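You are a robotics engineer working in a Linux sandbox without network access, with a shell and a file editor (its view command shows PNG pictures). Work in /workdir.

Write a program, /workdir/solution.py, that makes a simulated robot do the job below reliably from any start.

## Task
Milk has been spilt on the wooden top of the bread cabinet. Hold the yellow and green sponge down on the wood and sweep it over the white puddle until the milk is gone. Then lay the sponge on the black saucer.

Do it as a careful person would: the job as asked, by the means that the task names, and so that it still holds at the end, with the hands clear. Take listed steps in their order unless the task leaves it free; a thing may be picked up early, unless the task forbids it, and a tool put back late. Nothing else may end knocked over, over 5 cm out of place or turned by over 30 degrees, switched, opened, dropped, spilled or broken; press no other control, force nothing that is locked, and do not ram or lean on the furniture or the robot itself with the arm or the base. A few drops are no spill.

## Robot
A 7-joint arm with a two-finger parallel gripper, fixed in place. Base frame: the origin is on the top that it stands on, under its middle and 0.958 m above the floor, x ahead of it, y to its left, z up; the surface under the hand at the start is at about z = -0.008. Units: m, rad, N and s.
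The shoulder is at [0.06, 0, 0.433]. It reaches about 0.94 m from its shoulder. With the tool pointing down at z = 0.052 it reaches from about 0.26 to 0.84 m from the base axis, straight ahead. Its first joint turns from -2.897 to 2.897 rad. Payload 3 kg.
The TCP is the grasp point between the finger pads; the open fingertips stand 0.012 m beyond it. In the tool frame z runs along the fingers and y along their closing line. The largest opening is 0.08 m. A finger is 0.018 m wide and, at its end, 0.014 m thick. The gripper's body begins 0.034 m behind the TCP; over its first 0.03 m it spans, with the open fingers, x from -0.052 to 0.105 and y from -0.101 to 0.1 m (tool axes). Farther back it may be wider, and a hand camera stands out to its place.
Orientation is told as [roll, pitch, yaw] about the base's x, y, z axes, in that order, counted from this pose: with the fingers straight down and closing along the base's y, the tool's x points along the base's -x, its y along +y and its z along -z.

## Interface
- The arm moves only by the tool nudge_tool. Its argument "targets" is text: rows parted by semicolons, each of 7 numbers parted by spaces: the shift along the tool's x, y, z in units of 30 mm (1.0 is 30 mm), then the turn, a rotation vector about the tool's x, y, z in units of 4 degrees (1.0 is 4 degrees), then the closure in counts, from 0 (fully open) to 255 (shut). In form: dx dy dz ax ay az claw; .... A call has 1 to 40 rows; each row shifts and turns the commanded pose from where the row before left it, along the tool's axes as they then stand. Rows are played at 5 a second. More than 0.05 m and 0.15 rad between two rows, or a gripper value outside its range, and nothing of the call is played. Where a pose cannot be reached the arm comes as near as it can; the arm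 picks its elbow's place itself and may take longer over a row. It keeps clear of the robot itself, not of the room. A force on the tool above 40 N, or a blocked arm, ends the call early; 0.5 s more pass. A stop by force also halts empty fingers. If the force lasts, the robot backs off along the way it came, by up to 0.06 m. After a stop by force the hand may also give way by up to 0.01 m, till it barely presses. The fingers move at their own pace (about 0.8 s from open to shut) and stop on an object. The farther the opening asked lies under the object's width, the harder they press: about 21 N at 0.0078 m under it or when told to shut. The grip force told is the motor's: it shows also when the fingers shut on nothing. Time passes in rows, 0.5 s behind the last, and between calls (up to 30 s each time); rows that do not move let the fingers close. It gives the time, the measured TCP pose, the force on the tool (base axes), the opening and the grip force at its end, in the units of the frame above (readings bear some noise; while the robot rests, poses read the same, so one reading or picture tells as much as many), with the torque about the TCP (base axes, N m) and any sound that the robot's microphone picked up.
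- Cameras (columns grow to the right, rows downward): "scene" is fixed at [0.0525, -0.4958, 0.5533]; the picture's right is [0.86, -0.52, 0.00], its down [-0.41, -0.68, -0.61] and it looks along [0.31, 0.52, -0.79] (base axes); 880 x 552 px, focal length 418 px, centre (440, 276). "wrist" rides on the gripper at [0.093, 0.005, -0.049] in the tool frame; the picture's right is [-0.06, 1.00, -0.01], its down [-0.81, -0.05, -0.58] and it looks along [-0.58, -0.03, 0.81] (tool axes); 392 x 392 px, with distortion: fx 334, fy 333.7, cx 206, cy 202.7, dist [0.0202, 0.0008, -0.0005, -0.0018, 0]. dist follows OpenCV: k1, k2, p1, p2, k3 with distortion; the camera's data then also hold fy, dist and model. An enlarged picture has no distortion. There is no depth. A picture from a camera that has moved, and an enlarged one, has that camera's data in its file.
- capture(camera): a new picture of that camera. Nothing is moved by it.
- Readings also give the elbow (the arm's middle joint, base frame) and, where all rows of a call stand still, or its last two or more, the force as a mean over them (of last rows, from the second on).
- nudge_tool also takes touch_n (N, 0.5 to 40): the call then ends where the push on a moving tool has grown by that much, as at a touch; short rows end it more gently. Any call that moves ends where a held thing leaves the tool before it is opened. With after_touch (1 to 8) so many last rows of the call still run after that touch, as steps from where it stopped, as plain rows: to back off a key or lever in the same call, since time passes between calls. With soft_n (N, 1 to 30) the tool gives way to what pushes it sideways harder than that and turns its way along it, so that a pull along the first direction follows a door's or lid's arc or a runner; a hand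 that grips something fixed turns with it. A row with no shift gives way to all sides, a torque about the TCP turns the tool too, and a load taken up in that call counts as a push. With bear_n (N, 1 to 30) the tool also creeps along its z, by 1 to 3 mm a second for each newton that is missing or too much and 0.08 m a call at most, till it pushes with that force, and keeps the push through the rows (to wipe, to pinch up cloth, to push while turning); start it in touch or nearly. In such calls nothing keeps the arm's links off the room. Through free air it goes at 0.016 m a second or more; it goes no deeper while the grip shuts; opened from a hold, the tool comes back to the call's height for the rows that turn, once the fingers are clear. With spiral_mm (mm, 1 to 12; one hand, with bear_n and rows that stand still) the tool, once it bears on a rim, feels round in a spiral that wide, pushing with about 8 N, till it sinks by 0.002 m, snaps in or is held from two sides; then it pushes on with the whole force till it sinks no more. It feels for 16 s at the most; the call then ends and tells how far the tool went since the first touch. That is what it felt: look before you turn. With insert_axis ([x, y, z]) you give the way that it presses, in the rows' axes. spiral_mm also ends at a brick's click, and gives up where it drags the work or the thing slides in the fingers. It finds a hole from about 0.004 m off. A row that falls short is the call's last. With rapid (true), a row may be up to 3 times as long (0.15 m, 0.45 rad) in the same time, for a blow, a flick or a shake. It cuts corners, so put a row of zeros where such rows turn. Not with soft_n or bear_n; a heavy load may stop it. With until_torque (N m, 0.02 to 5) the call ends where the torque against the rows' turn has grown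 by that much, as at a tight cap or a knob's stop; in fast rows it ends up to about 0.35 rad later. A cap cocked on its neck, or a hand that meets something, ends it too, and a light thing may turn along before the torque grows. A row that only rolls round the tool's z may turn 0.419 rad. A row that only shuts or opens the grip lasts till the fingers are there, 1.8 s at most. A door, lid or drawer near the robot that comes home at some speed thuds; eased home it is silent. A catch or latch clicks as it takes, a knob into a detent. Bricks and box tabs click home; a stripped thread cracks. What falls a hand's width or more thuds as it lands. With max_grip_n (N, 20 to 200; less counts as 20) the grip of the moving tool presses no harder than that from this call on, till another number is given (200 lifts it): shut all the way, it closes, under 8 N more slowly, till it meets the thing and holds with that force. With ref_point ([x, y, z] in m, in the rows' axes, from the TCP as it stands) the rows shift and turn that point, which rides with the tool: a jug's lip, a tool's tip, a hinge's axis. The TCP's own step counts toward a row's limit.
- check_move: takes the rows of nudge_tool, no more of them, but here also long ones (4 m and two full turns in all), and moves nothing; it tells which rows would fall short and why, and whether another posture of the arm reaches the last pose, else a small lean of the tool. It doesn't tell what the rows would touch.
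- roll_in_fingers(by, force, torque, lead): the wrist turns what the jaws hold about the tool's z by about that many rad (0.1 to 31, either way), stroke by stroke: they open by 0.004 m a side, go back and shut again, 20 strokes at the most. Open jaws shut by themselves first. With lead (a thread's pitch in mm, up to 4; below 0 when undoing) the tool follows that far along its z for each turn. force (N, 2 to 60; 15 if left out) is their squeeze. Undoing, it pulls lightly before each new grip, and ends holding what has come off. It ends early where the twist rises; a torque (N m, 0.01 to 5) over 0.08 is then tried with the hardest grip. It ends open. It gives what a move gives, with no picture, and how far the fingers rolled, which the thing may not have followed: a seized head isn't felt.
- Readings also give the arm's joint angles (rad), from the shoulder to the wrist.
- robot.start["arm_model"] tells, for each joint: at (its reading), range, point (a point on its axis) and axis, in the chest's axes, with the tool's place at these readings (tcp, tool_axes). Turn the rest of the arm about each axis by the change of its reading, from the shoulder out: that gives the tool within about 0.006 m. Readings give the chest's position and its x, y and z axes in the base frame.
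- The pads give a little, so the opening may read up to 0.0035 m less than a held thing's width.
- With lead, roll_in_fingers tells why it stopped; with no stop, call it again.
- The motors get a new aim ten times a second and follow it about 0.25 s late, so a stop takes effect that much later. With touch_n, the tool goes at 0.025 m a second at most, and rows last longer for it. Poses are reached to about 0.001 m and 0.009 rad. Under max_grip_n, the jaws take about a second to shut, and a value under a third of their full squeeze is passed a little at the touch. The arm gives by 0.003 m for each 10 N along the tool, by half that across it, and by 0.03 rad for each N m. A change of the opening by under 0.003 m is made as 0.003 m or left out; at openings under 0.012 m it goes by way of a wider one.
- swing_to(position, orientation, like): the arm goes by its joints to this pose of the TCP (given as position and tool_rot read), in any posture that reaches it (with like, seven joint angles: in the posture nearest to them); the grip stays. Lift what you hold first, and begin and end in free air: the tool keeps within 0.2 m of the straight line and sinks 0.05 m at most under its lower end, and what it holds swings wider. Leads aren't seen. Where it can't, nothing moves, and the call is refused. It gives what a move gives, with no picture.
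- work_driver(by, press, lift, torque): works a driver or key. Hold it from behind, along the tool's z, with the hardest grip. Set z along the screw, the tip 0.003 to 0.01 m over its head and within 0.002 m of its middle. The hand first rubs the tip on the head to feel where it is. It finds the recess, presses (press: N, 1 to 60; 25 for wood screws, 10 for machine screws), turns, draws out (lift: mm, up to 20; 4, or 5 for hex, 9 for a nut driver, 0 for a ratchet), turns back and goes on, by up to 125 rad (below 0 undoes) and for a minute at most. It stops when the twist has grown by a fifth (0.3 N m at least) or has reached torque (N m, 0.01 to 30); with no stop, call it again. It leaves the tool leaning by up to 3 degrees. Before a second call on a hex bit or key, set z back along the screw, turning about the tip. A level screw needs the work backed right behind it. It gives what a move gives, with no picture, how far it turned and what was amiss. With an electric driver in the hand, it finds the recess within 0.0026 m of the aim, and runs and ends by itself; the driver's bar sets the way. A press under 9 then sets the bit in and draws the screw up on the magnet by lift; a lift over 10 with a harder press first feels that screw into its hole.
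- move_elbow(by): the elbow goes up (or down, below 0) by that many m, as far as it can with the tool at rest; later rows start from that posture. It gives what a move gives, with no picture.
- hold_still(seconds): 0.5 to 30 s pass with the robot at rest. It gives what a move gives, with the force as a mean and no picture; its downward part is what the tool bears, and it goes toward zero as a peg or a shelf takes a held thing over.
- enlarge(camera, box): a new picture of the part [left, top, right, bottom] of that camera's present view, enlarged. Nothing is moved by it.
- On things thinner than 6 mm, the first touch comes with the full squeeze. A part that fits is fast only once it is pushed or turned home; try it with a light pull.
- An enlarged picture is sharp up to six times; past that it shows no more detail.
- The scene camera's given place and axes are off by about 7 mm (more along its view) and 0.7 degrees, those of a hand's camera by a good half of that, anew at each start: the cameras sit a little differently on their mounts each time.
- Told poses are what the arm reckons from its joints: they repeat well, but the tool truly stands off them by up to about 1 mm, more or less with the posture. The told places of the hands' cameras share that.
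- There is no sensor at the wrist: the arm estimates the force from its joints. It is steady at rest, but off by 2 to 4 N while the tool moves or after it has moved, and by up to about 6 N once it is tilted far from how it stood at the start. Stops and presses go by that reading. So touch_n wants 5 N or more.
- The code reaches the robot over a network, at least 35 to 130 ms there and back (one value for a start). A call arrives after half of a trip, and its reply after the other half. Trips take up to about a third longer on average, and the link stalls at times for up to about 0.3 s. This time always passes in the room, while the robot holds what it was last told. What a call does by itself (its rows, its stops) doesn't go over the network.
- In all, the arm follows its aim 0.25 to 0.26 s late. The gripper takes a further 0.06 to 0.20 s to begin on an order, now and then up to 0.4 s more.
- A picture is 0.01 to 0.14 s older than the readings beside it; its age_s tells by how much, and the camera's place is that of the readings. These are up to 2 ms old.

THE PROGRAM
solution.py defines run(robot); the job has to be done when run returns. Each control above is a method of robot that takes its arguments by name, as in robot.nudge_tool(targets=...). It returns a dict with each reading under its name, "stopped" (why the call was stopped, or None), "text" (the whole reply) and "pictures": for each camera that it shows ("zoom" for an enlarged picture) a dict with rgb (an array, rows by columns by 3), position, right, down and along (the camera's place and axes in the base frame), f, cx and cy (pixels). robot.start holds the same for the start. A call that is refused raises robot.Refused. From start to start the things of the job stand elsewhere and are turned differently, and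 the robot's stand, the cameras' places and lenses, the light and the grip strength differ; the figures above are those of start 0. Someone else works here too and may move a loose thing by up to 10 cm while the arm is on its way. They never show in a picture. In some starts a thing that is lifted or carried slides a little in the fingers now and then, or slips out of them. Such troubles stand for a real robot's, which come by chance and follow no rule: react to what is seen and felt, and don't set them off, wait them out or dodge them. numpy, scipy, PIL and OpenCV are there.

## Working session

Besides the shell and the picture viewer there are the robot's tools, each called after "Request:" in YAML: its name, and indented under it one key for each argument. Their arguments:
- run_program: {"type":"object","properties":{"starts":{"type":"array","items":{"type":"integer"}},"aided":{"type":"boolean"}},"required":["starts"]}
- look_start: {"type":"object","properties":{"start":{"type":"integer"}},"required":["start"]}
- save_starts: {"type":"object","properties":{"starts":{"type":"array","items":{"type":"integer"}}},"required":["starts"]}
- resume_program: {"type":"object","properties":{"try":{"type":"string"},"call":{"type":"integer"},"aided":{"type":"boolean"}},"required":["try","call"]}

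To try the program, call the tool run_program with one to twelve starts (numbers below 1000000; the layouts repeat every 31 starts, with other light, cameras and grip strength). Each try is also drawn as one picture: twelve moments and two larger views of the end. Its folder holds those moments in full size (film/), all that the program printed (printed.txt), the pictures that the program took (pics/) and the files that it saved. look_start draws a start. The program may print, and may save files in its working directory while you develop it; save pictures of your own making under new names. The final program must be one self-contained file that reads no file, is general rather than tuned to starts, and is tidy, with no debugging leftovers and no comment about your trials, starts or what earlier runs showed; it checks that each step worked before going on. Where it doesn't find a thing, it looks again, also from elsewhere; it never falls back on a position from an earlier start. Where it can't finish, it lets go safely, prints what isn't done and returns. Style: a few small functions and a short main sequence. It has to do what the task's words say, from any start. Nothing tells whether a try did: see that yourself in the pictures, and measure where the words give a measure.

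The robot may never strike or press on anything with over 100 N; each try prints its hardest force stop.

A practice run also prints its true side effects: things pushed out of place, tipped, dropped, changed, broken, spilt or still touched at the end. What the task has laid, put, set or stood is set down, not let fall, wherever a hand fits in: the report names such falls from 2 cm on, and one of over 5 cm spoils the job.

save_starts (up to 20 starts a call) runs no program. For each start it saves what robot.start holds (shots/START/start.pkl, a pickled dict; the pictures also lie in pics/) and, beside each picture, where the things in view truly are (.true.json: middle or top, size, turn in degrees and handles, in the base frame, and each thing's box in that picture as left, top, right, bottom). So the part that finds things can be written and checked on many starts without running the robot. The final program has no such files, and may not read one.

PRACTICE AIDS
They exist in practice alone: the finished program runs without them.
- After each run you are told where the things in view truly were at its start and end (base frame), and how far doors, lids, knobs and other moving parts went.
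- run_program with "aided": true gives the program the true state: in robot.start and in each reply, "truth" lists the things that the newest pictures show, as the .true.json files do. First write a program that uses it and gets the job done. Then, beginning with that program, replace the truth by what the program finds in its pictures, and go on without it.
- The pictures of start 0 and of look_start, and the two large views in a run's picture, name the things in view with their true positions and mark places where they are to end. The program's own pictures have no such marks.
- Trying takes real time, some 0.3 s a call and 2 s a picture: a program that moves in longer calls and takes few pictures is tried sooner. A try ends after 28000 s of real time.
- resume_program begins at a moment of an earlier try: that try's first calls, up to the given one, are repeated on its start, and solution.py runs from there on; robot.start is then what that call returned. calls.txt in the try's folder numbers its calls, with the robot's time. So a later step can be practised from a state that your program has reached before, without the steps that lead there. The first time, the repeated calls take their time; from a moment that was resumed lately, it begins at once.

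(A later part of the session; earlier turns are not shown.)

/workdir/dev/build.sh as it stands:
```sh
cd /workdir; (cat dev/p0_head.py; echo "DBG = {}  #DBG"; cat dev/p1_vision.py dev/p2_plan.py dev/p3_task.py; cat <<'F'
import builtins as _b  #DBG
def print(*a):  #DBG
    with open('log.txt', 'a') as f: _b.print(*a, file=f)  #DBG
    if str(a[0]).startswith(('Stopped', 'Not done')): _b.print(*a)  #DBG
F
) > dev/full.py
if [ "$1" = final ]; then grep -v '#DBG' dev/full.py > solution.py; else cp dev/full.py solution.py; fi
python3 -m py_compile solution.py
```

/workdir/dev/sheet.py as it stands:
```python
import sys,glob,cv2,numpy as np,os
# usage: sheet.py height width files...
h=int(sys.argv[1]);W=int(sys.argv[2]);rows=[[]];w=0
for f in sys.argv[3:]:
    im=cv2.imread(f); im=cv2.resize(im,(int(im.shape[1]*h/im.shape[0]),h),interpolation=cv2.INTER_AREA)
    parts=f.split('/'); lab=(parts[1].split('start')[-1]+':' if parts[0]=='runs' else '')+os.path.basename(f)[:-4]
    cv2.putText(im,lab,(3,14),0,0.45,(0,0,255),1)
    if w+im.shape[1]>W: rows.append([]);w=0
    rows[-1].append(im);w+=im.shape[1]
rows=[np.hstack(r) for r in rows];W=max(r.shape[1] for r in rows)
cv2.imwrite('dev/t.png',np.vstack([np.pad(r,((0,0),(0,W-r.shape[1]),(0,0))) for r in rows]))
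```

Request:
run_program:
  starts: [117316,919535,569577,252882,251302,675879,868204,775546,576961,214789,120395,221797]

```text
start 117316: the program ran to its end; ended at 139 s after 89 calls; force stops 0; side effects: none; picture: runs/051_start117316/film.png
truly, at the start (base frame, m): sponge middle [0.022, -0.195, 0.015]; saucer middle [0.44, 0.009, 0.01], turned 16.0 degrees; bread roll middle [0.619, -0.41, 0.026]; roll basket middle [0.602, -0.468, 0.034], turned -106.0 degrees; bread roll middle [0.587, -0.52, 0.026]
truly, at the end (base frame, m): sponge middle [0.444, 0.009, 0.026]; saucer middle [0.44, 0.009, 0.01], turned 16.0 degrees
truly, parts that move: utensil drawer slides from 0 (shut) to 340 (open) mm: 0 at the start, 0 to 0 on the way, 0 at the end; order pad drawer slides from 0 (shut) to 340 (open) mm: 0 at the start, 0 to 0 on the way, 0 at the end

start 919535: the program ran to its end; ended at 97 s after 65 calls; force stops 0; side effects: none; picture: runs/051_start919535/film.png
truly, at the start (base frame, m): sponge middle [0.389, -0.085, 0.01]; saucer middle [0.328, 0.222, 0.005], turned 9.0 degrees
truly, at the end (base frame, m): sponge middle [0.327, 0.22, 0.021]; saucer middle [0.328, 0.222, 0.005], turned 9.0 degrees
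truly, parts that move: utensil drawer slides from 0 (shut) to 340 (open) mm: 35.5 at the start, 35.5 to 35.5 on the way, 35.5 at the end; order pad drawer slides from 0 (shut) to 340 (open) mm: 0 at the start, 0 to 0 on the way, 0 at the end

start 569577: the program ran to its end; ended at 109 s after 70 calls; force stops 0; side effects: none; picture: runs/051_start569577/film.png
truly, at the start (base frame, m): sponge middle [0.233, 0.374, 0.009]; saucer middle [0.403, 0.391, 0.003], turned 90.0 degrees
truly, at the end (base frame, m): sponge middle [0.402, 0.388, 0.02]; saucer middle [0.403, 0.391, 0.003], turned 90.0 degrees
truly, parts that move: utensil drawer slides from 0 (shut) to 340 (open) mm: 54.1 at the start, 54.1 to 54.1 on the way, 54.1 at the end; order pad drawer slides from 0 (shut) to 340 (open) mm: 0 at the start, 0 to 0 on the way, 0 at the end

start 252882: the program ran to its end; ended at 137 s after 93 calls; force stops 0; side effects: none; picture: runs/051_start252882/film.png
truly, at the start (base frame, m): saucer middle [0.429, 0.351, 0.006], turned -148.0 degrees
truly, at the end (base frame, m): sponge middle [0.428, 0.349, 0.023]; saucer middle [0.429, 0.351, 0.006], turned -148.0 degrees
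truly, parts that move: utensil drawer slides from 0 (shut) to 340 (open) mm: 0 at the start, 0 to 0 on the way, 0 at the end

start 251302: the program ran to its end; ended at 159 s after 94 calls; force stops 0; side effects: none; picture: runs/051_start251302/film.png
truly, at the start (base frame, m): sponge middle [0.037, -0.191, 0.015]; saucer middle [0.304, -0.111, 0.009], turned 56.0 degrees
truly, at the end (base frame, m): sponge middle [0.299, -0.112, 0.026]; saucer middle [0.304, -0.111, 0.009], turned 56.0 degrees

start 675879: the program ran to its end; ended at 152 s after 96 calls; force stops 0; side effects: none; picture: runs/051_start675879/film.png
truly, at the start (base frame, m): sponge middle [0.015, -0.216, 0.01]; saucer middle [0.223, 0.153, 0.005], turned -55.0 degrees
truly, at the end (base frame, m): sponge middle [0.225, 0.148, 0.022]; saucer middle [0.225, 0.153, 0.005], turned -54.0 degrees
truly, parts that move: utensil drawer slides from 0 (shut) to 340 (open) mm: 0 at the start, 0 to 0 on the way, 0 at the end; order pad drawer slides from 0 (shut) to 340 (open) mm: 0 at the start, 0 to 0 on the way, 0 at the end

start 868204: the program ran to its end; ended at 119 s after 69 calls; force stops 0; side effects: none; picture: runs/051_start868204/film.png
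truly, at the start (base frame, m): sponge middle [0.206, 0.223, 0.01]; saucer middle [0.392, 0.332, 0.004], turned -93.0 degrees
truly, at the end (base frame, m): sponge middle [0.393, 0.331, 0.021]; saucer middle [0.392, 0.332, 0.004], turned -93.0 degrees
truly, parts that move: order pad drawer slides from 0 (shut) to 340 (open) mm: 0 at the start, 0 to 0 on the way, 0 at the end

start 775546: the program ran to its end; ended at 95 s after 61 calls; force stops 0; side effects: none; picture: runs/051_start775546/film.png
truly, at the start (base frame, m): sponge middle [0.068, -0.232, 0.014]; saucer middle [0.263, -0.332, 0.009], turned -149.0 degrees
truly, at the end (base frame, m): sponge middle [0.268, -0.336, 0.026]; saucer middle [0.263, -0.332, 0.009], turned -149.0 degrees

start 576961: the program ran to its end; ended at 111 s after 68 calls; force stops 0; side effects: none; picture: runs/051_start576961/film.png
truly, at the start (base frame, m): sponge middle [0.011, -0.2, 0.015]; saucer middle [0.455, 0.076, 0.009], turned -43.0 degrees; bread roll middle [0.748, -0.096, 0.026]; roll basket middle [0.808, -0.101, 0.033], turned -5.0 degrees; bread roll middle [0.863, -0.106, 0.026]
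truly, at the end (base frame, m): sponge middle [0.451, 0.075, 0.026]; saucer middle [0.455, 0.076, 0.009], turned -43.0 degrees; bread roll middle [0.748, -0.096, 0.026]
truly, parts that move: utensil drawer slides from 0 (shut) to 340 (open) mm: 0 at the start, 0 to 0 on the way, 0 at the end; order pad drawer slides from 0 (shut) to 340 (open) mm: 0 at the start, 0 to 0 on the way, 0 at the end

start 214789: the program ran to its end; ended at 99 s after 64 calls; force stops 0; side effects: none; picture: runs/051_start214789/film.png
truly, at the start (base frame, m): sponge middle [0.321, 0.088, 0.007]; saucer middle [0.318, 0.496, 0.001], turned 90.0 degrees
truly, at the end (base frame, m): sponge middle [0.321, 0.498, 0.018]; saucer middle [0.318, 0.496, 0.001], turned 90.0 degrees
truly, parts that move: utensil drawer slides from 0 (shut) to 340 (open) mm: 45.2 at the start, 45.2 to 45.2 on the way, 45.2 at the end; order pad drawer slides from 0 (shut) to 340 (open) mm: 0 at the start, 0 to 0 on the way, 0 at the end

start 120395: the program ran to its end; ended at 101 s after 63 calls; force stops 0; side effects: none; picture: runs/051_start120395/film.png
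truly, at the start (base frame, m): sponge middle [0.231, 0.366, 0.009]; saucer middle [0.472, 0.283, 0.004], turned 77.0 degrees
truly, at the end (base frame, m): sponge middle [0.472, 0.286, 0.02]; saucer middle [0.472, 0.283, 0.004], turned 77.0 degrees; bread roll middle [0.825, 0.248, 0.02]

start 221797: the program ran to its end; ended at 115 s after 71 calls; force stops 0; side effects: none; picture: runs/051_start221797/film.png
truly, at the start (base frame, m): sponge middle [0.232, 0.232, 0.009]; saucer middle [0.488, 0.3, 0.004], turned 168.0 degrees
truly, at the end (base frame, m): sponge middle [0.487, 0.301, 0.02]; saucer middle [0.488, 0.3, 0.004], turned 168.0 degrees
truly, parts that move: order pad drawer slides from 0 (shut) to 340 (open) mm: 0 at the start, 0 to 0 on the way, 0 at the end
```

```bash
cd /workdir; python3 dev/sum.py 050; python3 dev/sum.py 051; grep -h shift runs/05[01]*/log.txt | cut -c1-28 | tr '\n' ' '; tail -qn1 runs/05[01]*/log.txt | sort | uniq -c
```

```text
121895 pu! pu sa(0.86) wall(0.316>0.320,0.011) sp h T11 o4 W(l0. f0.052 c0.068) d0 sa(0.87) sa(0.72)
226829 pu sa(0.86) sp h T5 o3 W(l0.1 f0.017 c1.) d0 sa(0.75) sa(0.78)
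280838 pu sa(0.90) sp h T12 o4 W(l0. f0.052 c1.) d0 sa(0.90) sa(0.85)
372442 pu sa(0.88) wall(0.491>0.486,0.011) sp h h T4 o13 W(l0. f0.052 c0.063) d0 sa(0.89) sa(0.86)
419065 pu sa(0.91) wall(0.451>0.458,0.012) sp h T10 o1 W(l0. f0.052 c0.068) d0 sa(0.88) sa(0.87)
477933 pu sa(0.86) sp h! T10 o0 W(l0. f0.052 c1.) d0 sa(0.86) sa(0.86)
489433 pu sa(0.89) wall(0.302>0.303,0.012) sp h T8 o5 W(l0. f0.052 c1.) d0 sa(0.91) sa(0.85)
515252 pu sa(0.90) sp NOAP DRAG sp h h T2 o12 W(l0.05 f0.022 c0.068) d0 sa(0.87) sa(0.87)
594436 pu sa(0.89) wall(0.478>0.477,0.011) sp h T12 o3 W(l0. f0.052 c0.068) d0 sa(0.89) sa(0.88)
616693 pu sa(0.86) sp h T12 o2 W(l0. f0.052 c0.068) d27 d0 sa(0.76) sa(0.76)
719328 pu! pu sa(0.85) sp h T6 o9 W(l0. f0.052 c0.068) d0 sa(0.90) sa(0.88)
969060 pu sa(0.90) sp h h T6 o11 W(l0. f0.052 c0.068) d0 sa(0.88) sa(0.88)
117316 pu sa(0.90) sp NOAP DRAG sp h! T14 o1 W(l0. f0.052 c0.068) d0 sa(0.85) sa(0.81)
120395 pu sa(0.82) wall(0.465>0.467,0.012) sp h T6 o8 W(l0. f0.052 c1.) d0 sa(0.90) sa(0.87)
214789 pu sa(0.91) wall(0.259>0.300,0.013) sp h T3 o12 W(l0. f0.052 c0.068) d0 sa(0.88) sa(0.81)
221797 pu sa(0.87) wall(0.481>0.511,0.012) sp h T5 o5 W(l0. f0.052 c1.) d0 sa(0.91) sa(0.91)
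251302 pu sa(0.86) sp NOAP DRAG sp h T10 o5 W(l0. f0.052 c0.068) d0 sa!(0.28) sa(0.87) sa(0.76)
252882 pu sa(0.88) sp h T8 o4 W(l0. f0.052 c0.068) d0 sa(0.90) sa(0.87)
569577 pu sa(0.92) wall(0.474>0.481,0.012) sp h h T5 o13 W(l0. f0.052 c1.) d0 sa(0.91) sa(0.86)
576961 pu sa(0.90) sp h T12 o13 W(l0. f0.052 c0.068) d0 sa(0.92) sa(0.82)
675879 pu sa(0.89) wall(0.409>0.432,0.011) sp NOAP DRAG sp h h T6 o5 W(l0. f0.052 c0.068) d0 sa(0.85) MOVED sa(0.84) sa(0.85)
775546 pu sa(0.81) sp h T13 o2 W(l0. f0.052 c1.) d0 sa(0.76) sa(0.84)
868204 pu sa(0.87) sp h! T5 o3 W(l0. f0.052 c1.) d0 sa(0.89) sa(0.86)
919535 pu sa(0.87) wall(0.437>0.474,0.012) sp h T6 o9 W(l0. f0.052 c0.068) d0 sa(0.87) sa(0.85)
shift [-5.  4.  5.] 0.145973 shift [-4.  0.  2.] 0.116549 shift [-1.  3. -2.] 0.133206 shift [ 7. -5. -8.] 0.153412 shift [-6. -3.  2.] 0.146876 shift [ 1. -1.  3.] 0.059158 shift [ 1.  1. -1.] 0.169349 shift [ 1. -3. -3.] 0.192583 shift [ 6. -1. -4.] 0.169170 shift [-2. -1.  5.] 0.136559 shift [ 0. -3.  0.] 0.163398 shift [-2. -1.  0.] 0.137422 shift [-2.  3.  3.] 0.073893 shift [-1.  2.  0.] 0.077529 shift [ 1. -2.  1.] 0.160012 shift [ 1. -4. -7.] 0.156806 shift [ 3. -2.  0.] 0.195972 shift [-1. -1.  3.] 0.208551 shift [ 5. -5. -4.] 0.129863 shift [-1. -1.  3.] 0.159728 shift [-1. -1. -2.] 0.160359 shift [ 0.  0. -4.] 0.147636 shift [ 0. -2. -1.] 0.080566 shift [  8.  -4. -13.] 0.141      24 Done: the milk is gone, the sponge is on the saucer.
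```

Request:
run_program:
  starts: [606787,237330,275678,435236,216129,267156,822150,334459,970271,792439,671662,771929]

```text
start 606787: the program ran to its end; ended at 143 s after 90 calls; force stops 0; side effects: none; picture: runs/052_start606787/film.png
truly, at the start (base frame, m): sponge middle [0.207, -0.12, 0.015]; saucer middle [0.385, -0.163, 0.009], turned 72.0 degrees
truly, at the end (base frame, m): sponge middle [0.382, -0.162, 0.026]; saucer middle [0.385, -0.163, 0.009], turned 72.0 degrees

start 237330: the program ran to its end; ended at 124 s after 84 calls; force stops 0; side effects: none; picture: runs/052_start237330/film.png
truly, at the start (base frame, m): sponge middle [0.008, 0.294, 0.013]; saucer middle [0.358, 0.262, 0.008], turned 171.0 degrees
truly, at the end (base frame, m): sponge middle [0.356, 0.261, 0.024]; saucer middle [0.358, 0.262, 0.008], turned 171.0 degrees
truly, parts that move: utensil drawer slides from 0 (shut) to 340 (open) mm: 0 at the start, 0 to 0 on the way, 0 at the end; order pad drawer slides from 0 (shut) to 340 (open) mm: 0 at the start, 0 to 0 on the way, 0 at the end

start 275678: the program ran to its end; ended at 118 s after 77 calls; force stops 0; side effects: none; picture: runs/052_start275678/film.png
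truly, at the start (base frame, m): sponge middle [0.083, 0.3, 0.008]; saucer middle [0.037, 0.615, 0.003], turned 119.0 degrees
truly, at the end (base frame, m): sponge middle [0.039, 0.616, 0.019]; saucer middle [0.037, 0.615, 0.003], turned 119.0 degrees

start 435236: the program ran to its end; ended at 111 s after 75 calls; force stops 0; side effects: none; picture: runs/052_start435236/film.png
truly, at the start (base frame, m): sponge middle [0.149, -0.252, 0.006]; saucer middle [0.368, 0.053, 0.001], turned 130.0 degrees
truly, at the end (base frame, m): sponge middle [0.37, 0.056, 0.017]; saucer middle [0.368, 0.053, 0.001], turned 130.0 degrees
truly, parts that move: utensil drawer slides from 0 (shut) to 340 (open) mm: 61.9 at the start, 61.9 to 61.9 on the way, 61.9 at the end; order pad drawer slides from 0 (shut) to 340 (open) mm: 0 at the start, 0 to 0 on the way, 0 at the end

start 216129: the program ran to its end; ended at 127 s after 79 calls; force stops 0; side effects: none; picture: runs/052_start216129/film.png
truly, at the start (base frame, m): sponge middle [0.017, 0.31, 0.01]; saucer middle [0.222, 0.24, 0.005], turned -118.0 degrees
truly, at the end (base frame, m): sponge middle [0.223, 0.238, 0.021]; saucer middle [0.222, 0.24, 0.005], turned -118.0 degrees
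truly, parts that move: utensil drawer slides from 0 (shut) to 340 (open) mm: 0 at the start, 0 to 0 on the way, 0 at the end

start 267156: the program ran to its end; ended at 108 s after 67 calls; force stops 0; side effects: none; picture: runs/052_start267156/film.png
truly, at the start (base frame, m): sponge middle [0.028, -0.304, 0.011]; saucer middle [0.309, 0.011, 0.005], turned -16.0 degrees
truly, at the end (base frame, m): sponge middle [0.304, 0.01, 0.022]; saucer middle [0.309, 0.011, 0.005], turned -16.0 degrees

start 822150: the program ran to its end; ended at 111 s after 66 calls; force stops 0; side effects: none; picture: runs/052_start822150/film.png
truly, at the start (base frame, m): sponge middle [0.294, 0.144, 0.008]; saucer middle [0.267, -0.322, 0.003], turned 20.0 degrees
truly, at the end (base frame, m): sponge middle [0.268, -0.321, 0.019]; saucer middle [0.267, -0.322, 0.003], turned 20.0 degrees

start 334459: the program ran to its end; ended at 117 s after 75 calls; force stops 0; side effects: none; picture: runs/052_start334459/film.png
truly, at the start (base frame, m): sponge middle [0.051, -0.249, 0.008]; saucer middle [0.265, -0.03, 0.003], turned -98.0 degrees
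truly, at the end (base frame, m): sponge middle [0.258, -0.032, 0.021]; saucer middle [0.265, -0.03, 0.003], turned -98.0 degrees

start 970271: the program ran to its end; ended at 144 s after 88 calls; force stops 0; side effects: none; picture: runs/052_start970271/film.png
truly, at the start (base frame, m): sponge middle [0.044, 0.294, 0.009]; saucer middle [0.304, 0.137, 0.004], turned -20.0 degrees; bread roll middle [0.517, -0.352, 0.02]; roll basket middle [0.556, -0.398, 0.028], turned -50.0 degrees; bread roll middle [0.591, -0.44, 0.02]
truly, at the end (base frame, m): sponge middle [0.302, 0.134, 0.02]; saucer middle [0.304, 0.137, 0.004], turned -20.0 degrees

start 792439: the program ran to its end; ended at 147 s after 93 calls; force stops 0; side effects: none; picture: runs/052_start792439/film.png
truly, at the start (base frame, m): sponge middle [0.015, -0.216, 0.01]; saucer middle [0.223, 0.153, 0.005], turned -55.0 degrees
truly, at the end (base frame, m): sponge middle [0.221, 0.15, 0.021]; saucer middle [0.223, 0.153, 0.005], turned -55.0 degrees
truly, parts that move: utensil drawer slides from 0 (shut) to 340 (open) mm: 0 at the start, 0 to 0 on the way, 0 at the end

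start 671662: the program ran to its end; ended at 140 s after 87 calls; force stops 0; side effects: none; picture: runs/052_start671662/film.png
truly, at the start (base frame, m): sponge middle [0.037, -0.191, 0.015]; saucer middle [0.304, -0.111, 0.009], turned 56.0 degrees
truly, at the end (base frame, m): sponge middle [0.307, -0.106, 0.026]; saucer middle [0.304, -0.111, 0.009], turned 56.0 degrees

start 771929: the program ran to its end; ended at 115 s after 71 calls; force stops 0; side effects: none; picture: runs/052_start771929/film.png
truly, at the start (base frame, m): sponge middle [0.028, -0.304, 0.011]; saucer middle [0.309, 0.011, 0.005], turned -16.0 degrees
truly, at the end (base frame, m): sponge middle [0.305, 0.011, 0.022]; saucer middle [0.309, 0.011, 0.005], turned -16.0 degrees
truly, parts that move: store light switch turns from -24 (shut) to 24 (open) degrees: 24 at the start, 24 to 24 on the way, 24 at the end; back room light switch turns from -24 (shut) to 24 (open) degrees: 24 at the start, 24 to 24 on the way, 24 at the end
```

```bash
cd /workdir; python3 dev/sum.py 052; grep -h shift runs/052*/log.txt | cut -c1-28 | tr '\n' ' '; tail -qn1 runs/052*/log.txt | sort | uniq -c; cat dev/after.py; cat dev/inject.py
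```

```text
216129 pu! pu sa(0.87) wall(0.435>0.470,0.012) sp h h T7 o11 W(l0. f0.052 c0.068) d0 sa(0.65) sa(0.88)
237330 pu sa(0.91) wall(0.434>0.479,0.012) sp NOAP DRAG sp h! T9 o6 W(l0. f0.052 c1.) d0 sa(0.90) sa(0.90)
267156 pu sa(0.81) sp h! T6 o9 W(l0. f0.052 c0.033) d0 sa(0.89) MOVED sa(0.89) sa(0.84)
275678 pu sa(0.87) wall(0.445>0.466,0.012) sp h h! T5 o13 W(l0. f0.052 c1.) d0 sa(0.91) sa(0.88)
334459 pu sa(0.92) sp h h T5 o12 W(l0. f0.052 c0.068) d0 sa(0.91) MOVED sa(0.90) sa(0.86)
435236 pu sa(0.92) sp h h T3 o14 W(l0. f0.052 c0.068) d0 sa(0.88) sa(0.83)
606787 pu sa(0.87) sp NOAP DRAG sp h h T11 o6 W(l0. f0.052 c0.068) d0 sa(0.88) sa(0.86)
671662 pu sa(0.85) sp NOAP DRAG sp h! T14 o10 W(l0. f0.052 c1.) d0 sa(0.54) sa(0.89)
771929 pu sa(0.87) sp h! T7 o5 W(l0. f0.052 c0.033) d0 sa(0.88) MOVED sa(0.88) sa(0.86)
792439 pu sa(0.88) sp NOAP DRAG LEFT sp h T8 o1 W(l0. f0.052 c0.068) d0 sa(0.84) MOVED sa(0.84) sa(0.85)
822150 pu sa(0.92) wall(0.478>0.493,0.011) sp h T5 o5 W(l0. f0.004 c1.) d0 sa(0.91) sa(0.87)
970271 pu sa(0.91) wall(0.482>0.483,0.011) sp h T5 o2 W(l0.05 f0.001 c1.) d509 d21 d3 d0 sa(0.76) sa(0.85)
shift [0. 1. 6.] 0.127540352 shift [ 2. -1.  0.] 0.038690 shift [-4.  0. -4.] 0.183222 shift [ 4. -2. -2.] 0.174335 shift [-4.  0.  1.] 0.180458 shift [ 0.  4. -3.] 0.171893 shift [-4.  4.  8.] 0.146975 shift [ 9. -4. -3.] 0.026333 shift [-2.  3. -2.] 0.154572 shift [-6. -1.  8.] 0.123798 shift [-10.   2.   1.] 0.095 shift [0. 2. 0.] 0.110843377      12 Done: the milk is gone, the sponge is on the saucer.
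"""before/after top-down crops of the puddle's place from the wrist pictures of final-build runs"""
import sys,glob,json,cv2,numpy as np,pickle
exec(open('dev/final_a.py').read())
def load(f):
    c=json.load(open(f));c['rgb']=cv2.imread(f[:-4]+'png')[:,:,::-1].copy()
    r={'position':[5,5,5],'tool_rot':[0,0,0],'joint angles':[0]*7,'elbow':[0,0,0.7],'finger_gap':0.08}
    return c,Picture(c,r,True)
def crop(c,p,m,label):
    t=np.linspace(-0.075,0.075,240);pl=np.dstack(np.meshgrid(t,-t))+m
    im=cv2.remap(c['rgb'][:,:,::-1].copy(),p.project(pl,0.0).astype(np.float32),None,cv2.INTER_LINEAR)
    cv2.putText(im,label,(3,16),0,0.5,(0,0,255),1);return im
tiles=[]
for d in sys.argv[1:]:
    F=sorted(glob.glob(d+'/pics/*wrist.json'))[1:];P=[load(f) for f in F];k=d.split('start')[1]
    i,pud=next((i,q) for i,(c,p) in enumerate(P) for q in [find_puddle(p,0.0)] if q is not None)
    m=pud.mean(0)
    held=[j for j,(c,p) in enumerate(P) if (p.lime[220:380,190:270]>0.15).mean()>0.9]
    def cover(j):
        px=P[j][1].project(pud,0.0);return ((px[:,0]>0)&(px[:,0]<392)&(px[:,1]>0)&(px[:,1]<170)).mean()
    js=[j for j in held[1:] if cover(j)>0.6] or held[1:2]
    print(k,[(F[j][-14:-11],round(float(np.median(P[j][1].greenness[280:380,190:270])),2)) for j in held],js)
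    tiles.append(np.hstack([crop(*P[i],m,k+' before'),crop(*P[js[0]],m,'after'),crop(*P[js[-1]],m,'after (%d)'%len(js))]))
while len(tiles)%2: tiles.append(tiles[0]*0)
cv2.imwrite('dev/t.png',np.vstack([np.hstack(tiles[i:i+2]) for i in range(0,len(tiles),2)]))
import sys,pickle,os
os.system('sh dev/build.sh')
modes={}
for a in sys.argv[1:]:
    s,m=a.split(':');modes[tuple(pickle.load(open(f'shots/{s}/start.pkl','rb'))['position'])]=m
open('solution.py','a').write('''
MODES=%r
_run,_wipe,_left,_carry,_let=run,wipe,milk_left,carry_over,let_go
ST={}
def run(robot):
    ST['m']=MODES[min(MODES,key=lambda k:length(np.array(k)-robot.start['position']))];print('mode',ST['m']);_run(robot)
def lose(arm,m):
    if ST['m']!=m: return
    ST['m']=None;print('slid')
    arm.robot.nudge_tool(targets='0 0 0 0 0 0 0;0 0 0 0 0 0 0')
def due(m): return ST['m']==m
def shut(arm): arm.set_gap(GRIP_GAP)
def wipe(arm,milk):
    if due('A'):
        s=arm.stance;g=stance_at(middle(milk),0.1,s[0]+s[3]);g[3]=s[3];arm.follow(g,0.02);lose(arm,'A');shut(arm)
    _wipe(arm,milk)
def milk_left(arm):
    for m,sg in(('E',1),('F',-1)):
        if due(m):
            arm.approach(stance_at(middle(arm.room.puddle),0.125,arm.stance[0])[None,None],np.zeros(1));back=arm.stance
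            arm.robot.nudge_tool(targets=';'.join(['0 0 0 %%d 0 0 146.6'%%sg]*22));lose(arm,m)
            arm.robot.nudge_tool(targets='0 0 -3 0 0 0 0;0 0 0 0 0 0 0',rapid=True)
            arm.robot.nudge_tool(targets=';'.join(['0 0 0 %%d 0 0 0'%%-sg]*22));shut(arm);arm.follow(back)
    r=_left(arm)
    if due('B'): lose(arm,'B');shut(arm)
    return r
def carry_over(arm,c):
    if due('C'): lose(arm,'C');shut(arm)
    for m,a,d in(('G',0,0.06),('H',np.pi/2,0.055)):
        if due(m):
            _carry(arm,c);s=arm.stance;arm.follow(stance_at(c+d*heading(s[0]+s[3]+a),0.1,s[0]+s[3]),0.02);lose(arm,m);shut(arm)
    return _carry(arm,c)
def let_go(arm):
    if due('D'): lose(arm,'D');shut(arm)
    _let(arm)
'''%modes)
```

```bash
cd /workdir; awk '/^wipe/{f=1} f' runs/052_start970271/log.txt | grep -v "route\|wall\|straighten" | cut -c1-250 | head -24; sed -i 's/\[1:\];P=/[3:];P=/' dev/after.py; python3 dev/after.py runs/052_start{970271,822150,792439,237330} runs/050_start{226829,515252,616693,969060}; python3 dev/inject.py 3:A 6:B 9:C 10:D 13:E 14:F 18:G 22:H
```

```text
wipe [-0.481  0.232  0.016  2.925  0.05 ] [0.001 1.   ]
  t62 2 {} [-0.48   0.232  0.028  2.929  0.05 ] F [0.9, 2.9, 0.8] g 0.0357 8.7 q [-0.6  0.7  0.1  2.9  0.2 -0.5 -3.1]  []
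  t64 16 {'touch_n': 5} [-0.478  0.232  0.017  2.925  0.05 ] F [-0.4, 0.3, 3.6] g 0.0357 8.6 q [-0.6  0.8  0.1  2.9  0.2 -0.5 -3.1] stopped in row 8: the force on the tool changed by as much as was asked; the commanded pose now lies on the row's line
  t69 22 {'bear_n': 5} [-0.49   0.232  0.014  2.929  0.05 ] F [0.0, -1.8, 4.9] g 0.0357 8.4 q [-0.6  0.8  0.1  2.9  0.1 -0.5 -3. ]  []
  t74 22 {'bear_n': 5} [-0.488  0.242  0.013  2.93   0.048] F [-1.7, -2.0, 6.3] g 0.0357 8.8 q [-0.5  0.8  0.   2.9  0.1 -0.5 -3. ]  []
  t79 25 {'bear_n': 5} [-0.474  0.222  0.014  2.919  0.055] F [-0.6, 0.4, 4.9] g 0.0357 9.6 q [-0.5  0.8  0.   2.9  0.  -0.5 -2.9]  []
  t84 23 {'bear_n': 5} [-0.48   0.233  0.014  2.925  0.045] F [-1.4, -1.2, 4.6] g 0.0357 8.4 q [-0.5  0.8 -0.   2.9 -0.  -0.5 -2.9]  []
  t90 22 {'bear_n': 5} [-0.49   0.241  0.013  2.93   0.055] F [0.0, 0.9, 4.5] g 0.0357 8.5 q [-0.4  0.8 -0.1  2.9 -0.1 -0.5 -2.8]  []
  t95 25 {'bear_n': 5} [-0.469  0.222  0.014  2.914  0.045] F [-0.5, -1.1, 4.1] g 0.0357 9.0 q [-0.5  0.8 -0.   2.9 -0.  -0.5 -2.9]  []
  t96 3 {} [-0.465  0.222  0.052  2.91   0.045] F [1.0, 1.4, -0.6] g 0.0357 8.7 q [-0.4  0.6 -0.   3.  -0.  -0.4 -2.9]  []
  t99 8 {} [-0.649  0.269  0.187  3.039  0.323] F [1.4, 1.3, 0.5] g 0.0357 8.4 q [-0.7 -0.1  0.   2.9  0.   0.6 -3. ]  []
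   held 0.001233792130393839
doubtful 509
  t102 11 {} [-0.676  0.274  0.184  2.246  0.3  ] F [1.8, 1.3, 1.3] g 0.0357 8.1 q [-0.7 -0.1  0.   2.9  0.   0.6 -2.2]  []
  t105 11 {} [-0.701  0.28   0.179  1.432  0.271] F [0.0, 2.0, 2.1] g 0.0357 8.4 q [-0.7 -0.   0.   2.9  0.   0.5 -1.4]  []
  t107 11 {} [-0.725  0.285  0.177  0.631  0.24 ] F [1.6, 2.3, 1.7] g 0.0357 8.6 q [-0.8 -0.   0.   2.9 -0.   0.5 -0.6]  []
   held 0.0008551293288025785
doubtful 21
  t110 10 {} [-0.554  0.333  0.285 -0.116  0.314] F [1.4, 0.3, 1.6] g 0.0357 8.6 q [-0.7 -0.2  0.2  2.7  0.   1.   0.1]  []
   held 0.0012352575449498457
doubtful 3
  t113 11 {} [-0.704  0.342  0.232  0.706  0.395] F [2.2, 2.0, 0.3] g 0.0357 8.4 q [-0.7 -0.   0.   2.6  0.   0.9 -0.7]  []
  t116 11 {} [-0.855  0.351  0.177  1.567  0.491] F [1.2, 3.1, 2.5] g 0.0357 8.5 q [-0.8  0.2 -0.   2.5  0.   0.9 -1.6]  []
   held 0.000891893794850239
970271 [('047', 0.28), ('068', 0.29), ('075', 0.28), ('078', 0.28), ('083', 0.29), ('087', 0.28), ('091', 0.28)] [8, 9, 10, 11]
822150 [('036', 0.34), ('059', 0.29), ('062', 0.32), ('066', 0.3)] [6]
792439 [('054', 0.31), ('062', 0.31), ('083', 0.28), ('087', 0.29), ('091', 0.29), ('095', 0.29), ('098', 0.29)] [7]
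237330 [('036', 0.29), ('049', 0.33), ('059', 0.31), ('079', 0.27), ('083', 0.29), ('086', 0.28)] [8]
226829 [('045', 0.4), ('065', 0.36), ('069', 0.42), ('072', 0.42)] [7]
515252 [('070', 0.31), ('090', 0.26), ('094', 0.31), ('100', 0.31)] [8]
616693 [('029', 0.27), ('048', 0.29), ('053', 0.28), ('057', 0.27), ('061', 0.27)] [5, 6]
969060 [('024', 0.28), ('029', 0.28), ('037', 0.37), ('062', 0.33), ('066', 0.29), ('072', 0.39)] [6]
```

View /workdir/dev/t.png

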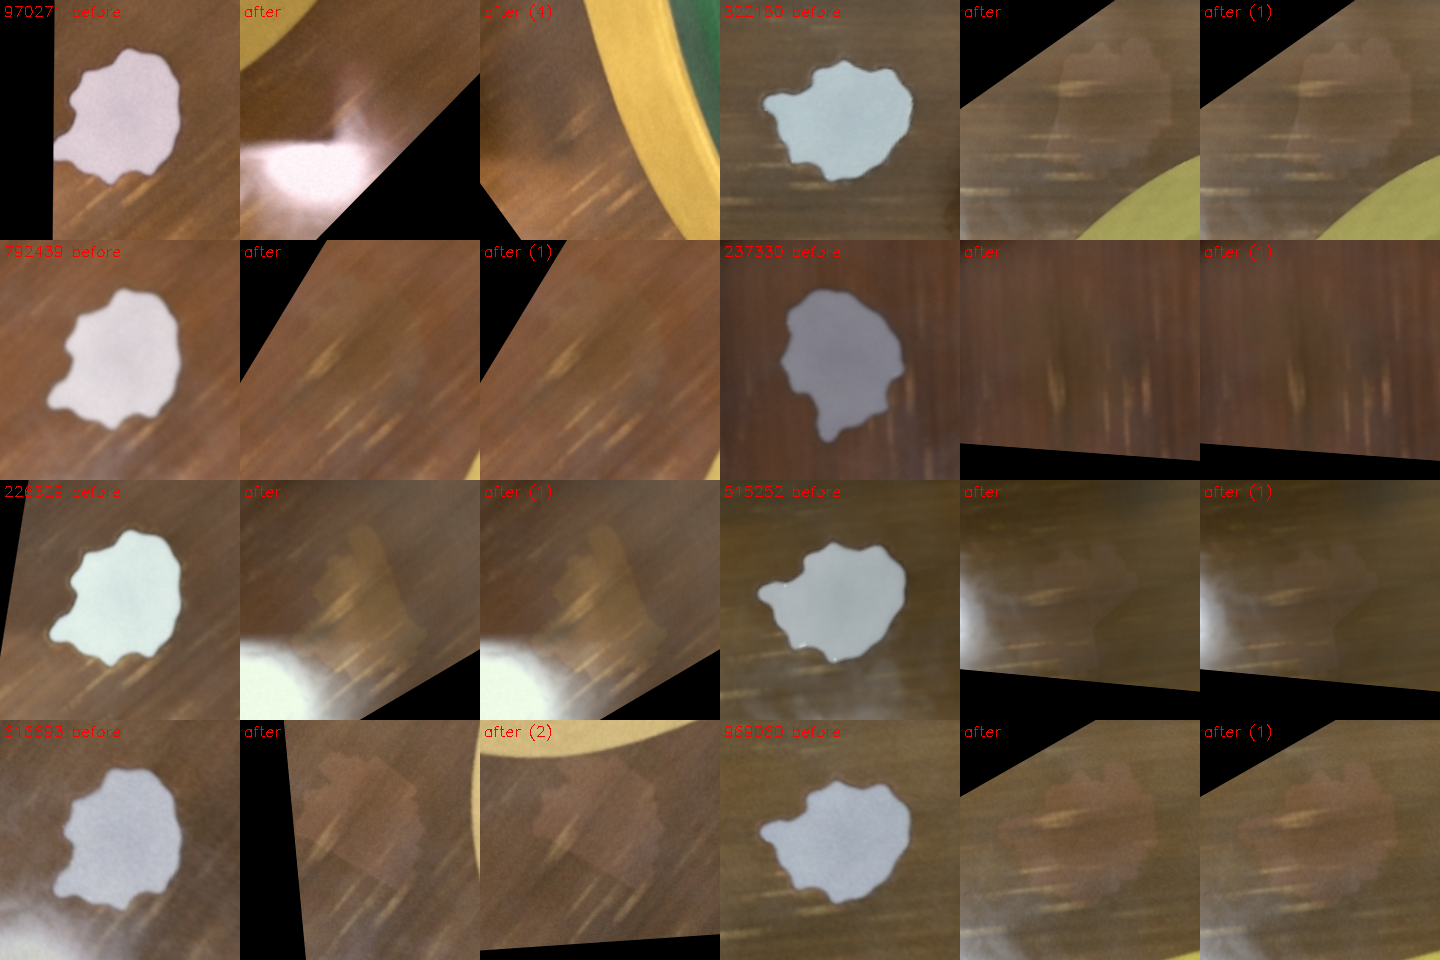

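Request:
run_program:
  starts: [3,6,9,10,13,14,18,22]

```text
start 3: the program ran to its end; ended at 133 s after 87 calls; force stops 0; side effects: none; picture: runs/053_start3/film.png
truly, at the start (base frame, m): sponge middle [0.261, 0.113, 0.012]; saucer middle [0.213, 0.273, 0.006], turned 150.0 degrees
truly, at the end (base frame, m): sponge middle [0.214, 0.273, 0.023]; saucer middle [0.213, 0.273, 0.006], turned 150.0 degrees
truly, parts that move: utensil drawer slides from 0 (shut) to 340 (open) mm: 27.3 at the start, 27.3 to 27.3 on the way, 27.3 at the end; order pad drawer slides from 0 (shut) to 340 (open) mm: 0 at the start, 0 to 0 on the way, 0 at the end

start 6: the program ran to its end; ended at 128 s after 81 calls; force stops 0; side effects: none; picture: runs/053_start6/film.png
truly, at the start (base frame, m): sponge middle [0.255, -0.147, 0.011]; saucer middle [0.468, -0.13, 0.006], turned -161.0 degrees
truly, at the end (base frame, m): sponge middle [0.471, -0.128, 0.023]; saucer middle [0.468, -0.13, 0.006], turned -161.0 degrees
truly, parts that move: utensil drawer slides from 0 (shut) to 340 (open) mm: 51 at the start, 51 to 51 on the way, 51 at the end

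start 9: the program ran to its end; ended at 138 s after 100 calls; force stops 0; side effects: sponge was dropped, not set down; picture: runs/053_start9/film.png
truly, at the start (base frame, m): sponge middle [0.224, -0.213, 0.016]; saucer middle [0.637, -0.128, 0.01], turned -34.0 degrees
truly, at the end (base frame, m): sponge middle [0.638, -0.119, 0.028]; saucer middle [0.637, -0.128, 0.01], turned -34.0 degrees
truly, parts that move: utensil drawer slides from 0 (shut) to 340 (open) mm: 49.9 at the start, 49.9 to 49.9 on the way, 49.9 at the end

start 10: the program ran to its end; ended at 134 s after 91 calls; force stops 0; side effects: none; picture: runs/053_start10/film.png
truly, at the start (base frame, m): sponge middle [0.261, -0.133, 0.015]; saucer middle [0.334, 0.21, 0.01], turned -3.0 degrees
truly, at the end (base frame, m): sponge middle [0.333, 0.208, 0.026]; saucer middle [0.334, 0.21, 0.01], turned -4.0 degrees
truly, parts that move: utensil drawer slides from 0 (shut) to 340 (open) mm: 38.7 at the start, 38.7 to 38.7 on the way, 38.7 at the end; order pad drawer slides from 0 (shut) to 340 (open) mm: 0 at the start, 0 to 0 on the way, 0 at the end

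start 13: the program ran to its end; ended at 250 s after 192 calls; force stops 0; side effects: none; picture: runs/053_start13/film.png
truly, at the start (base frame, m): sponge middle [0.389, -0.085, 0.01]; saucer middle [0.328, 0.222, 0.005], turned 9.0 degrees
truly, at the end (base frame, m): sponge middle [0.524, 0.045, 0.041]; saucer middle [0.328, 0.222, 0.005], turned 9.0 degrees
truly, parts that move: utensil drawer slides from 0 (shut) to 340 (open) mm: 35.5 at the start, 35.5 to 35.5 on the way, 35.5 at the end; order pad drawer slides from 0 (shut) to 340 (open) mm: 0 at the start, 0 to 0 on the way, 0 at the end
Stopped: the sponge was not found.
Not done: wiping up the milk and laying the sponge on the saucer.

start 14: the program ran to its end; ended at 438 s after 357 calls; force stops 0; side effects: none; picture: runs/053_start14/film.png
truly, at the start (base frame, m): sponge middle [0.233, 0.374, 0.009]; saucer middle [0.403, 0.391, 0.003], turned 90.0 degrees; bread roll middle [0.827, 0.332, 0.02]
truly, at the end (base frame, m): sponge middle [0.404, 0.39, 0.02]; saucer middle [0.403, 0.391, 0.003], turned 90.0 degrees
truly, parts that move: utensil drawer slides from 0 (shut) to 340 (open) mm: 54.1 at the start, 54.1 to 54.1 on the way, 54.1 at the end; order pad drawer slides from 0 (shut) to 340 (open) mm: 0 at the start, 0 to 0 on the way, 0 at the end
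Stopped: the sponge was not found.
Not done: laying the sponge on the saucer.

start 18: the program ran to its end; ended at 198 s after 132 calls; force stops 0; side effects: none; picture: runs/053_start18/film.png
truly, at the start (base frame, m): sponge middle [0.206, 0.223, 0.01]; saucer middle [0.392, 0.332, 0.004], turned -93.0 degrees
truly, at the end (base frame, m): sponge middle [0.39, 0.336, 0.021]; saucer middle [0.392, 0.332, 0.004], turned -93.0 degrees
truly, parts that move: order pad drawer slides from 0 (shut) to 340 (open) mm: 0 at the start, 0 to 0 on the way, 0 at the end

start 22: the program ran to its end; ended at 130 s after 88 calls; force stops 0; side effects: none; picture: runs/053_start22/film.png
truly, at the start (base frame, m): sponge middle [0.231, 0.366, 0.009]; saucer middle [0.472, 0.283, 0.004], turned 77.0 degrees
truly, at the end (base frame, m): sponge middle [0.466, 0.282, 0.021]; saucer middle [0.47, 0.283, 0.004], turned 77.0 degrees; bread roll middle [0.825, 0.248, 0.02]
truly, parts that move: utensil drawer slides from 0 (shut) to 340 (open) mm: 47.5 at the start, 47.5 to 47.5 on the way, 47.5 at the end; order pad drawer slides from 0 (shut) to 340 (open) mm: 0 at the start, 0 to 0 on the way, 0 at the end
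```

```bash
cd /workdir; python3 dev/sum.py 053; tail -qn1 runs/053*/log.txt; grep -n "" runs/050_start969060/calls.txt | sed -n 60,65p | cut -c1-120; cat > solution.py <<'E'
def run(robot):
    for _ in range(4):
        robot.capture(camera='wrist'); robot.hold_still(seconds=10)
    raise RuntimeError('data only')
E
```

```text
3 pu sa(0.79) wall(0.293>0.314,0.012) sp h T11 o5 SLID REGRIP DROPPED sp h T9 o7 W(l0. f0.052 c0.068) LEFT d0 sa(0.84) sa(0.78)
6 pu sa(0.86) sp h T10 o3 W(l0. f0.052 c0.068) d0 SLID REGRIP DROPPED sp h T10 o6 sa(0.91) sa(0.83)
9 pu sa(0.90) sp h T12 o4 W(l0. f0.052 c0.068) LEFT LEFT d16 d10 d0 sa(0.73) SLID REGRIP DROPPED sp h T30 o18 sa(0.75) sa(0.86)
10 pu sa(0.88) sp h T12 o-0 W(l0. f0.052 c0.068) d0 sa(0.54) SLID REGRIP DROPPED sp h! T28 o12 sa(0.76) sa(0.84)
13 pu sa(0.85) wall(0.464>0.472,0.011) sp h T6 o12 W(l0. f0.052 c0.068) SLID REGRIP DROPPED sp! sp! sp! sp! sp! sp! sp! sp! sp! sp! sp! sp! sp! sp! sp! chk chk chk chk
14 pu! pu sa(0.90) sp h T5 o9 W(l0. f0.052 c0.068) SLID REGRIP DROPPED sp! sp! sp! sp! sp! sp! sp! sp! sp! sp! sp! sp! sp sp! sp! sp! sp! sp! sp! sp h! sp! sp! sp! sp! sp! sp! sp sp h T12 o6 W(l0. f0.052 c0.068) d0 sa(0.91) sa(0.88) sp! sp! sp! sp! sp! sp! sp! sp! sp! sp! sp! sp! sp! sp! chk chk
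18 pu sa(0.90) sp h T6 o3 W(l0. f0.052 c1.) d2 d2 d0 sa(0.78) SLID REGRIP DROPPED sp! sp TOPPLE sp! sp TOPPLE sp h T12 o14 sa(0.92) sa(0.91)
22 pu sa(0.91) wall(0.460>0.461,0.011) sp h T5 o13 W(l0. f0.052 c1.) d0 sa(0.93) SLID REGRIP DROPPED sp h! T21 o6 sa(0.93) sa(0.90)
Done: the milk is gone, the sponge is on the saucer.
Not done: wiping up the milk and laying the sponge on the saucer.
Not done: laying the sponge on the saucer.
Done: the milk is gone, the sponge is on the saucer.
Done: the milk is gone, the sponge is on the saucer.
Done: the milk is gone, the sponge is on the saucer.
Done: the milk is gone, the sponge is on the saucer.
Done: the milk is gone, the sponge is on the saucer.
60:60 109.9 s nudge_tool
61:61 111.5 s nudge_tool
62:62 112.6 s hold_still
63:63 113.4 s nudge_tool
64:64 114.8 s nudge_tool
65:65 115.9 s hold_still
```

Request:
resume_program:
  try: "050_start969060"
  call: 62

```text
start 969060: the program crashed; ended at 156 s after 8 calls; force stops 0; side effects: sponge is still touched; picture: runs/054_start969060/film.png
truly, at the start (base frame, m): sponge middle [0.051, -0.249, 0.008]; saucer middle [0.265, -0.03, 0.003], turned -98.0 degrees
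truly, at the end (base frame, m): sponge middle [0.262, -0.033, 0.019]; saucer middle [0.265, -0.03, 0.003], turned -98.0 degrees; utensil drawer middle [-0.031, -0.121, -0.196], slid to 0.0355 (shut 0.0, open 0.34)
truly, parts that move: utensil drawer slides from 0 (shut) to 340 (open) mm: 35.5 at the start, 35.5 to 35.5 on the way, 35.5 at the end
Traceback (most recent call last):
  File "solution.py", line 4, in run
    raise RuntimeError('data only')
RuntimeError: data only
```

```bash
cd /workdir; sh dev/build.sh final; ls -d runs/054*; ls runs/054*/pics; python3 dev/sheet.py 392 1600 $(ls runs/054*/pics/*wrist.png | tail -4)
```

```text
runs/054_start969060
080_wrist.json
080_wrist.png
083_wrist.json
083_wrist.png
086_wrist.json
086_wrist.png
089_wrist.json
089_wrist.png
```

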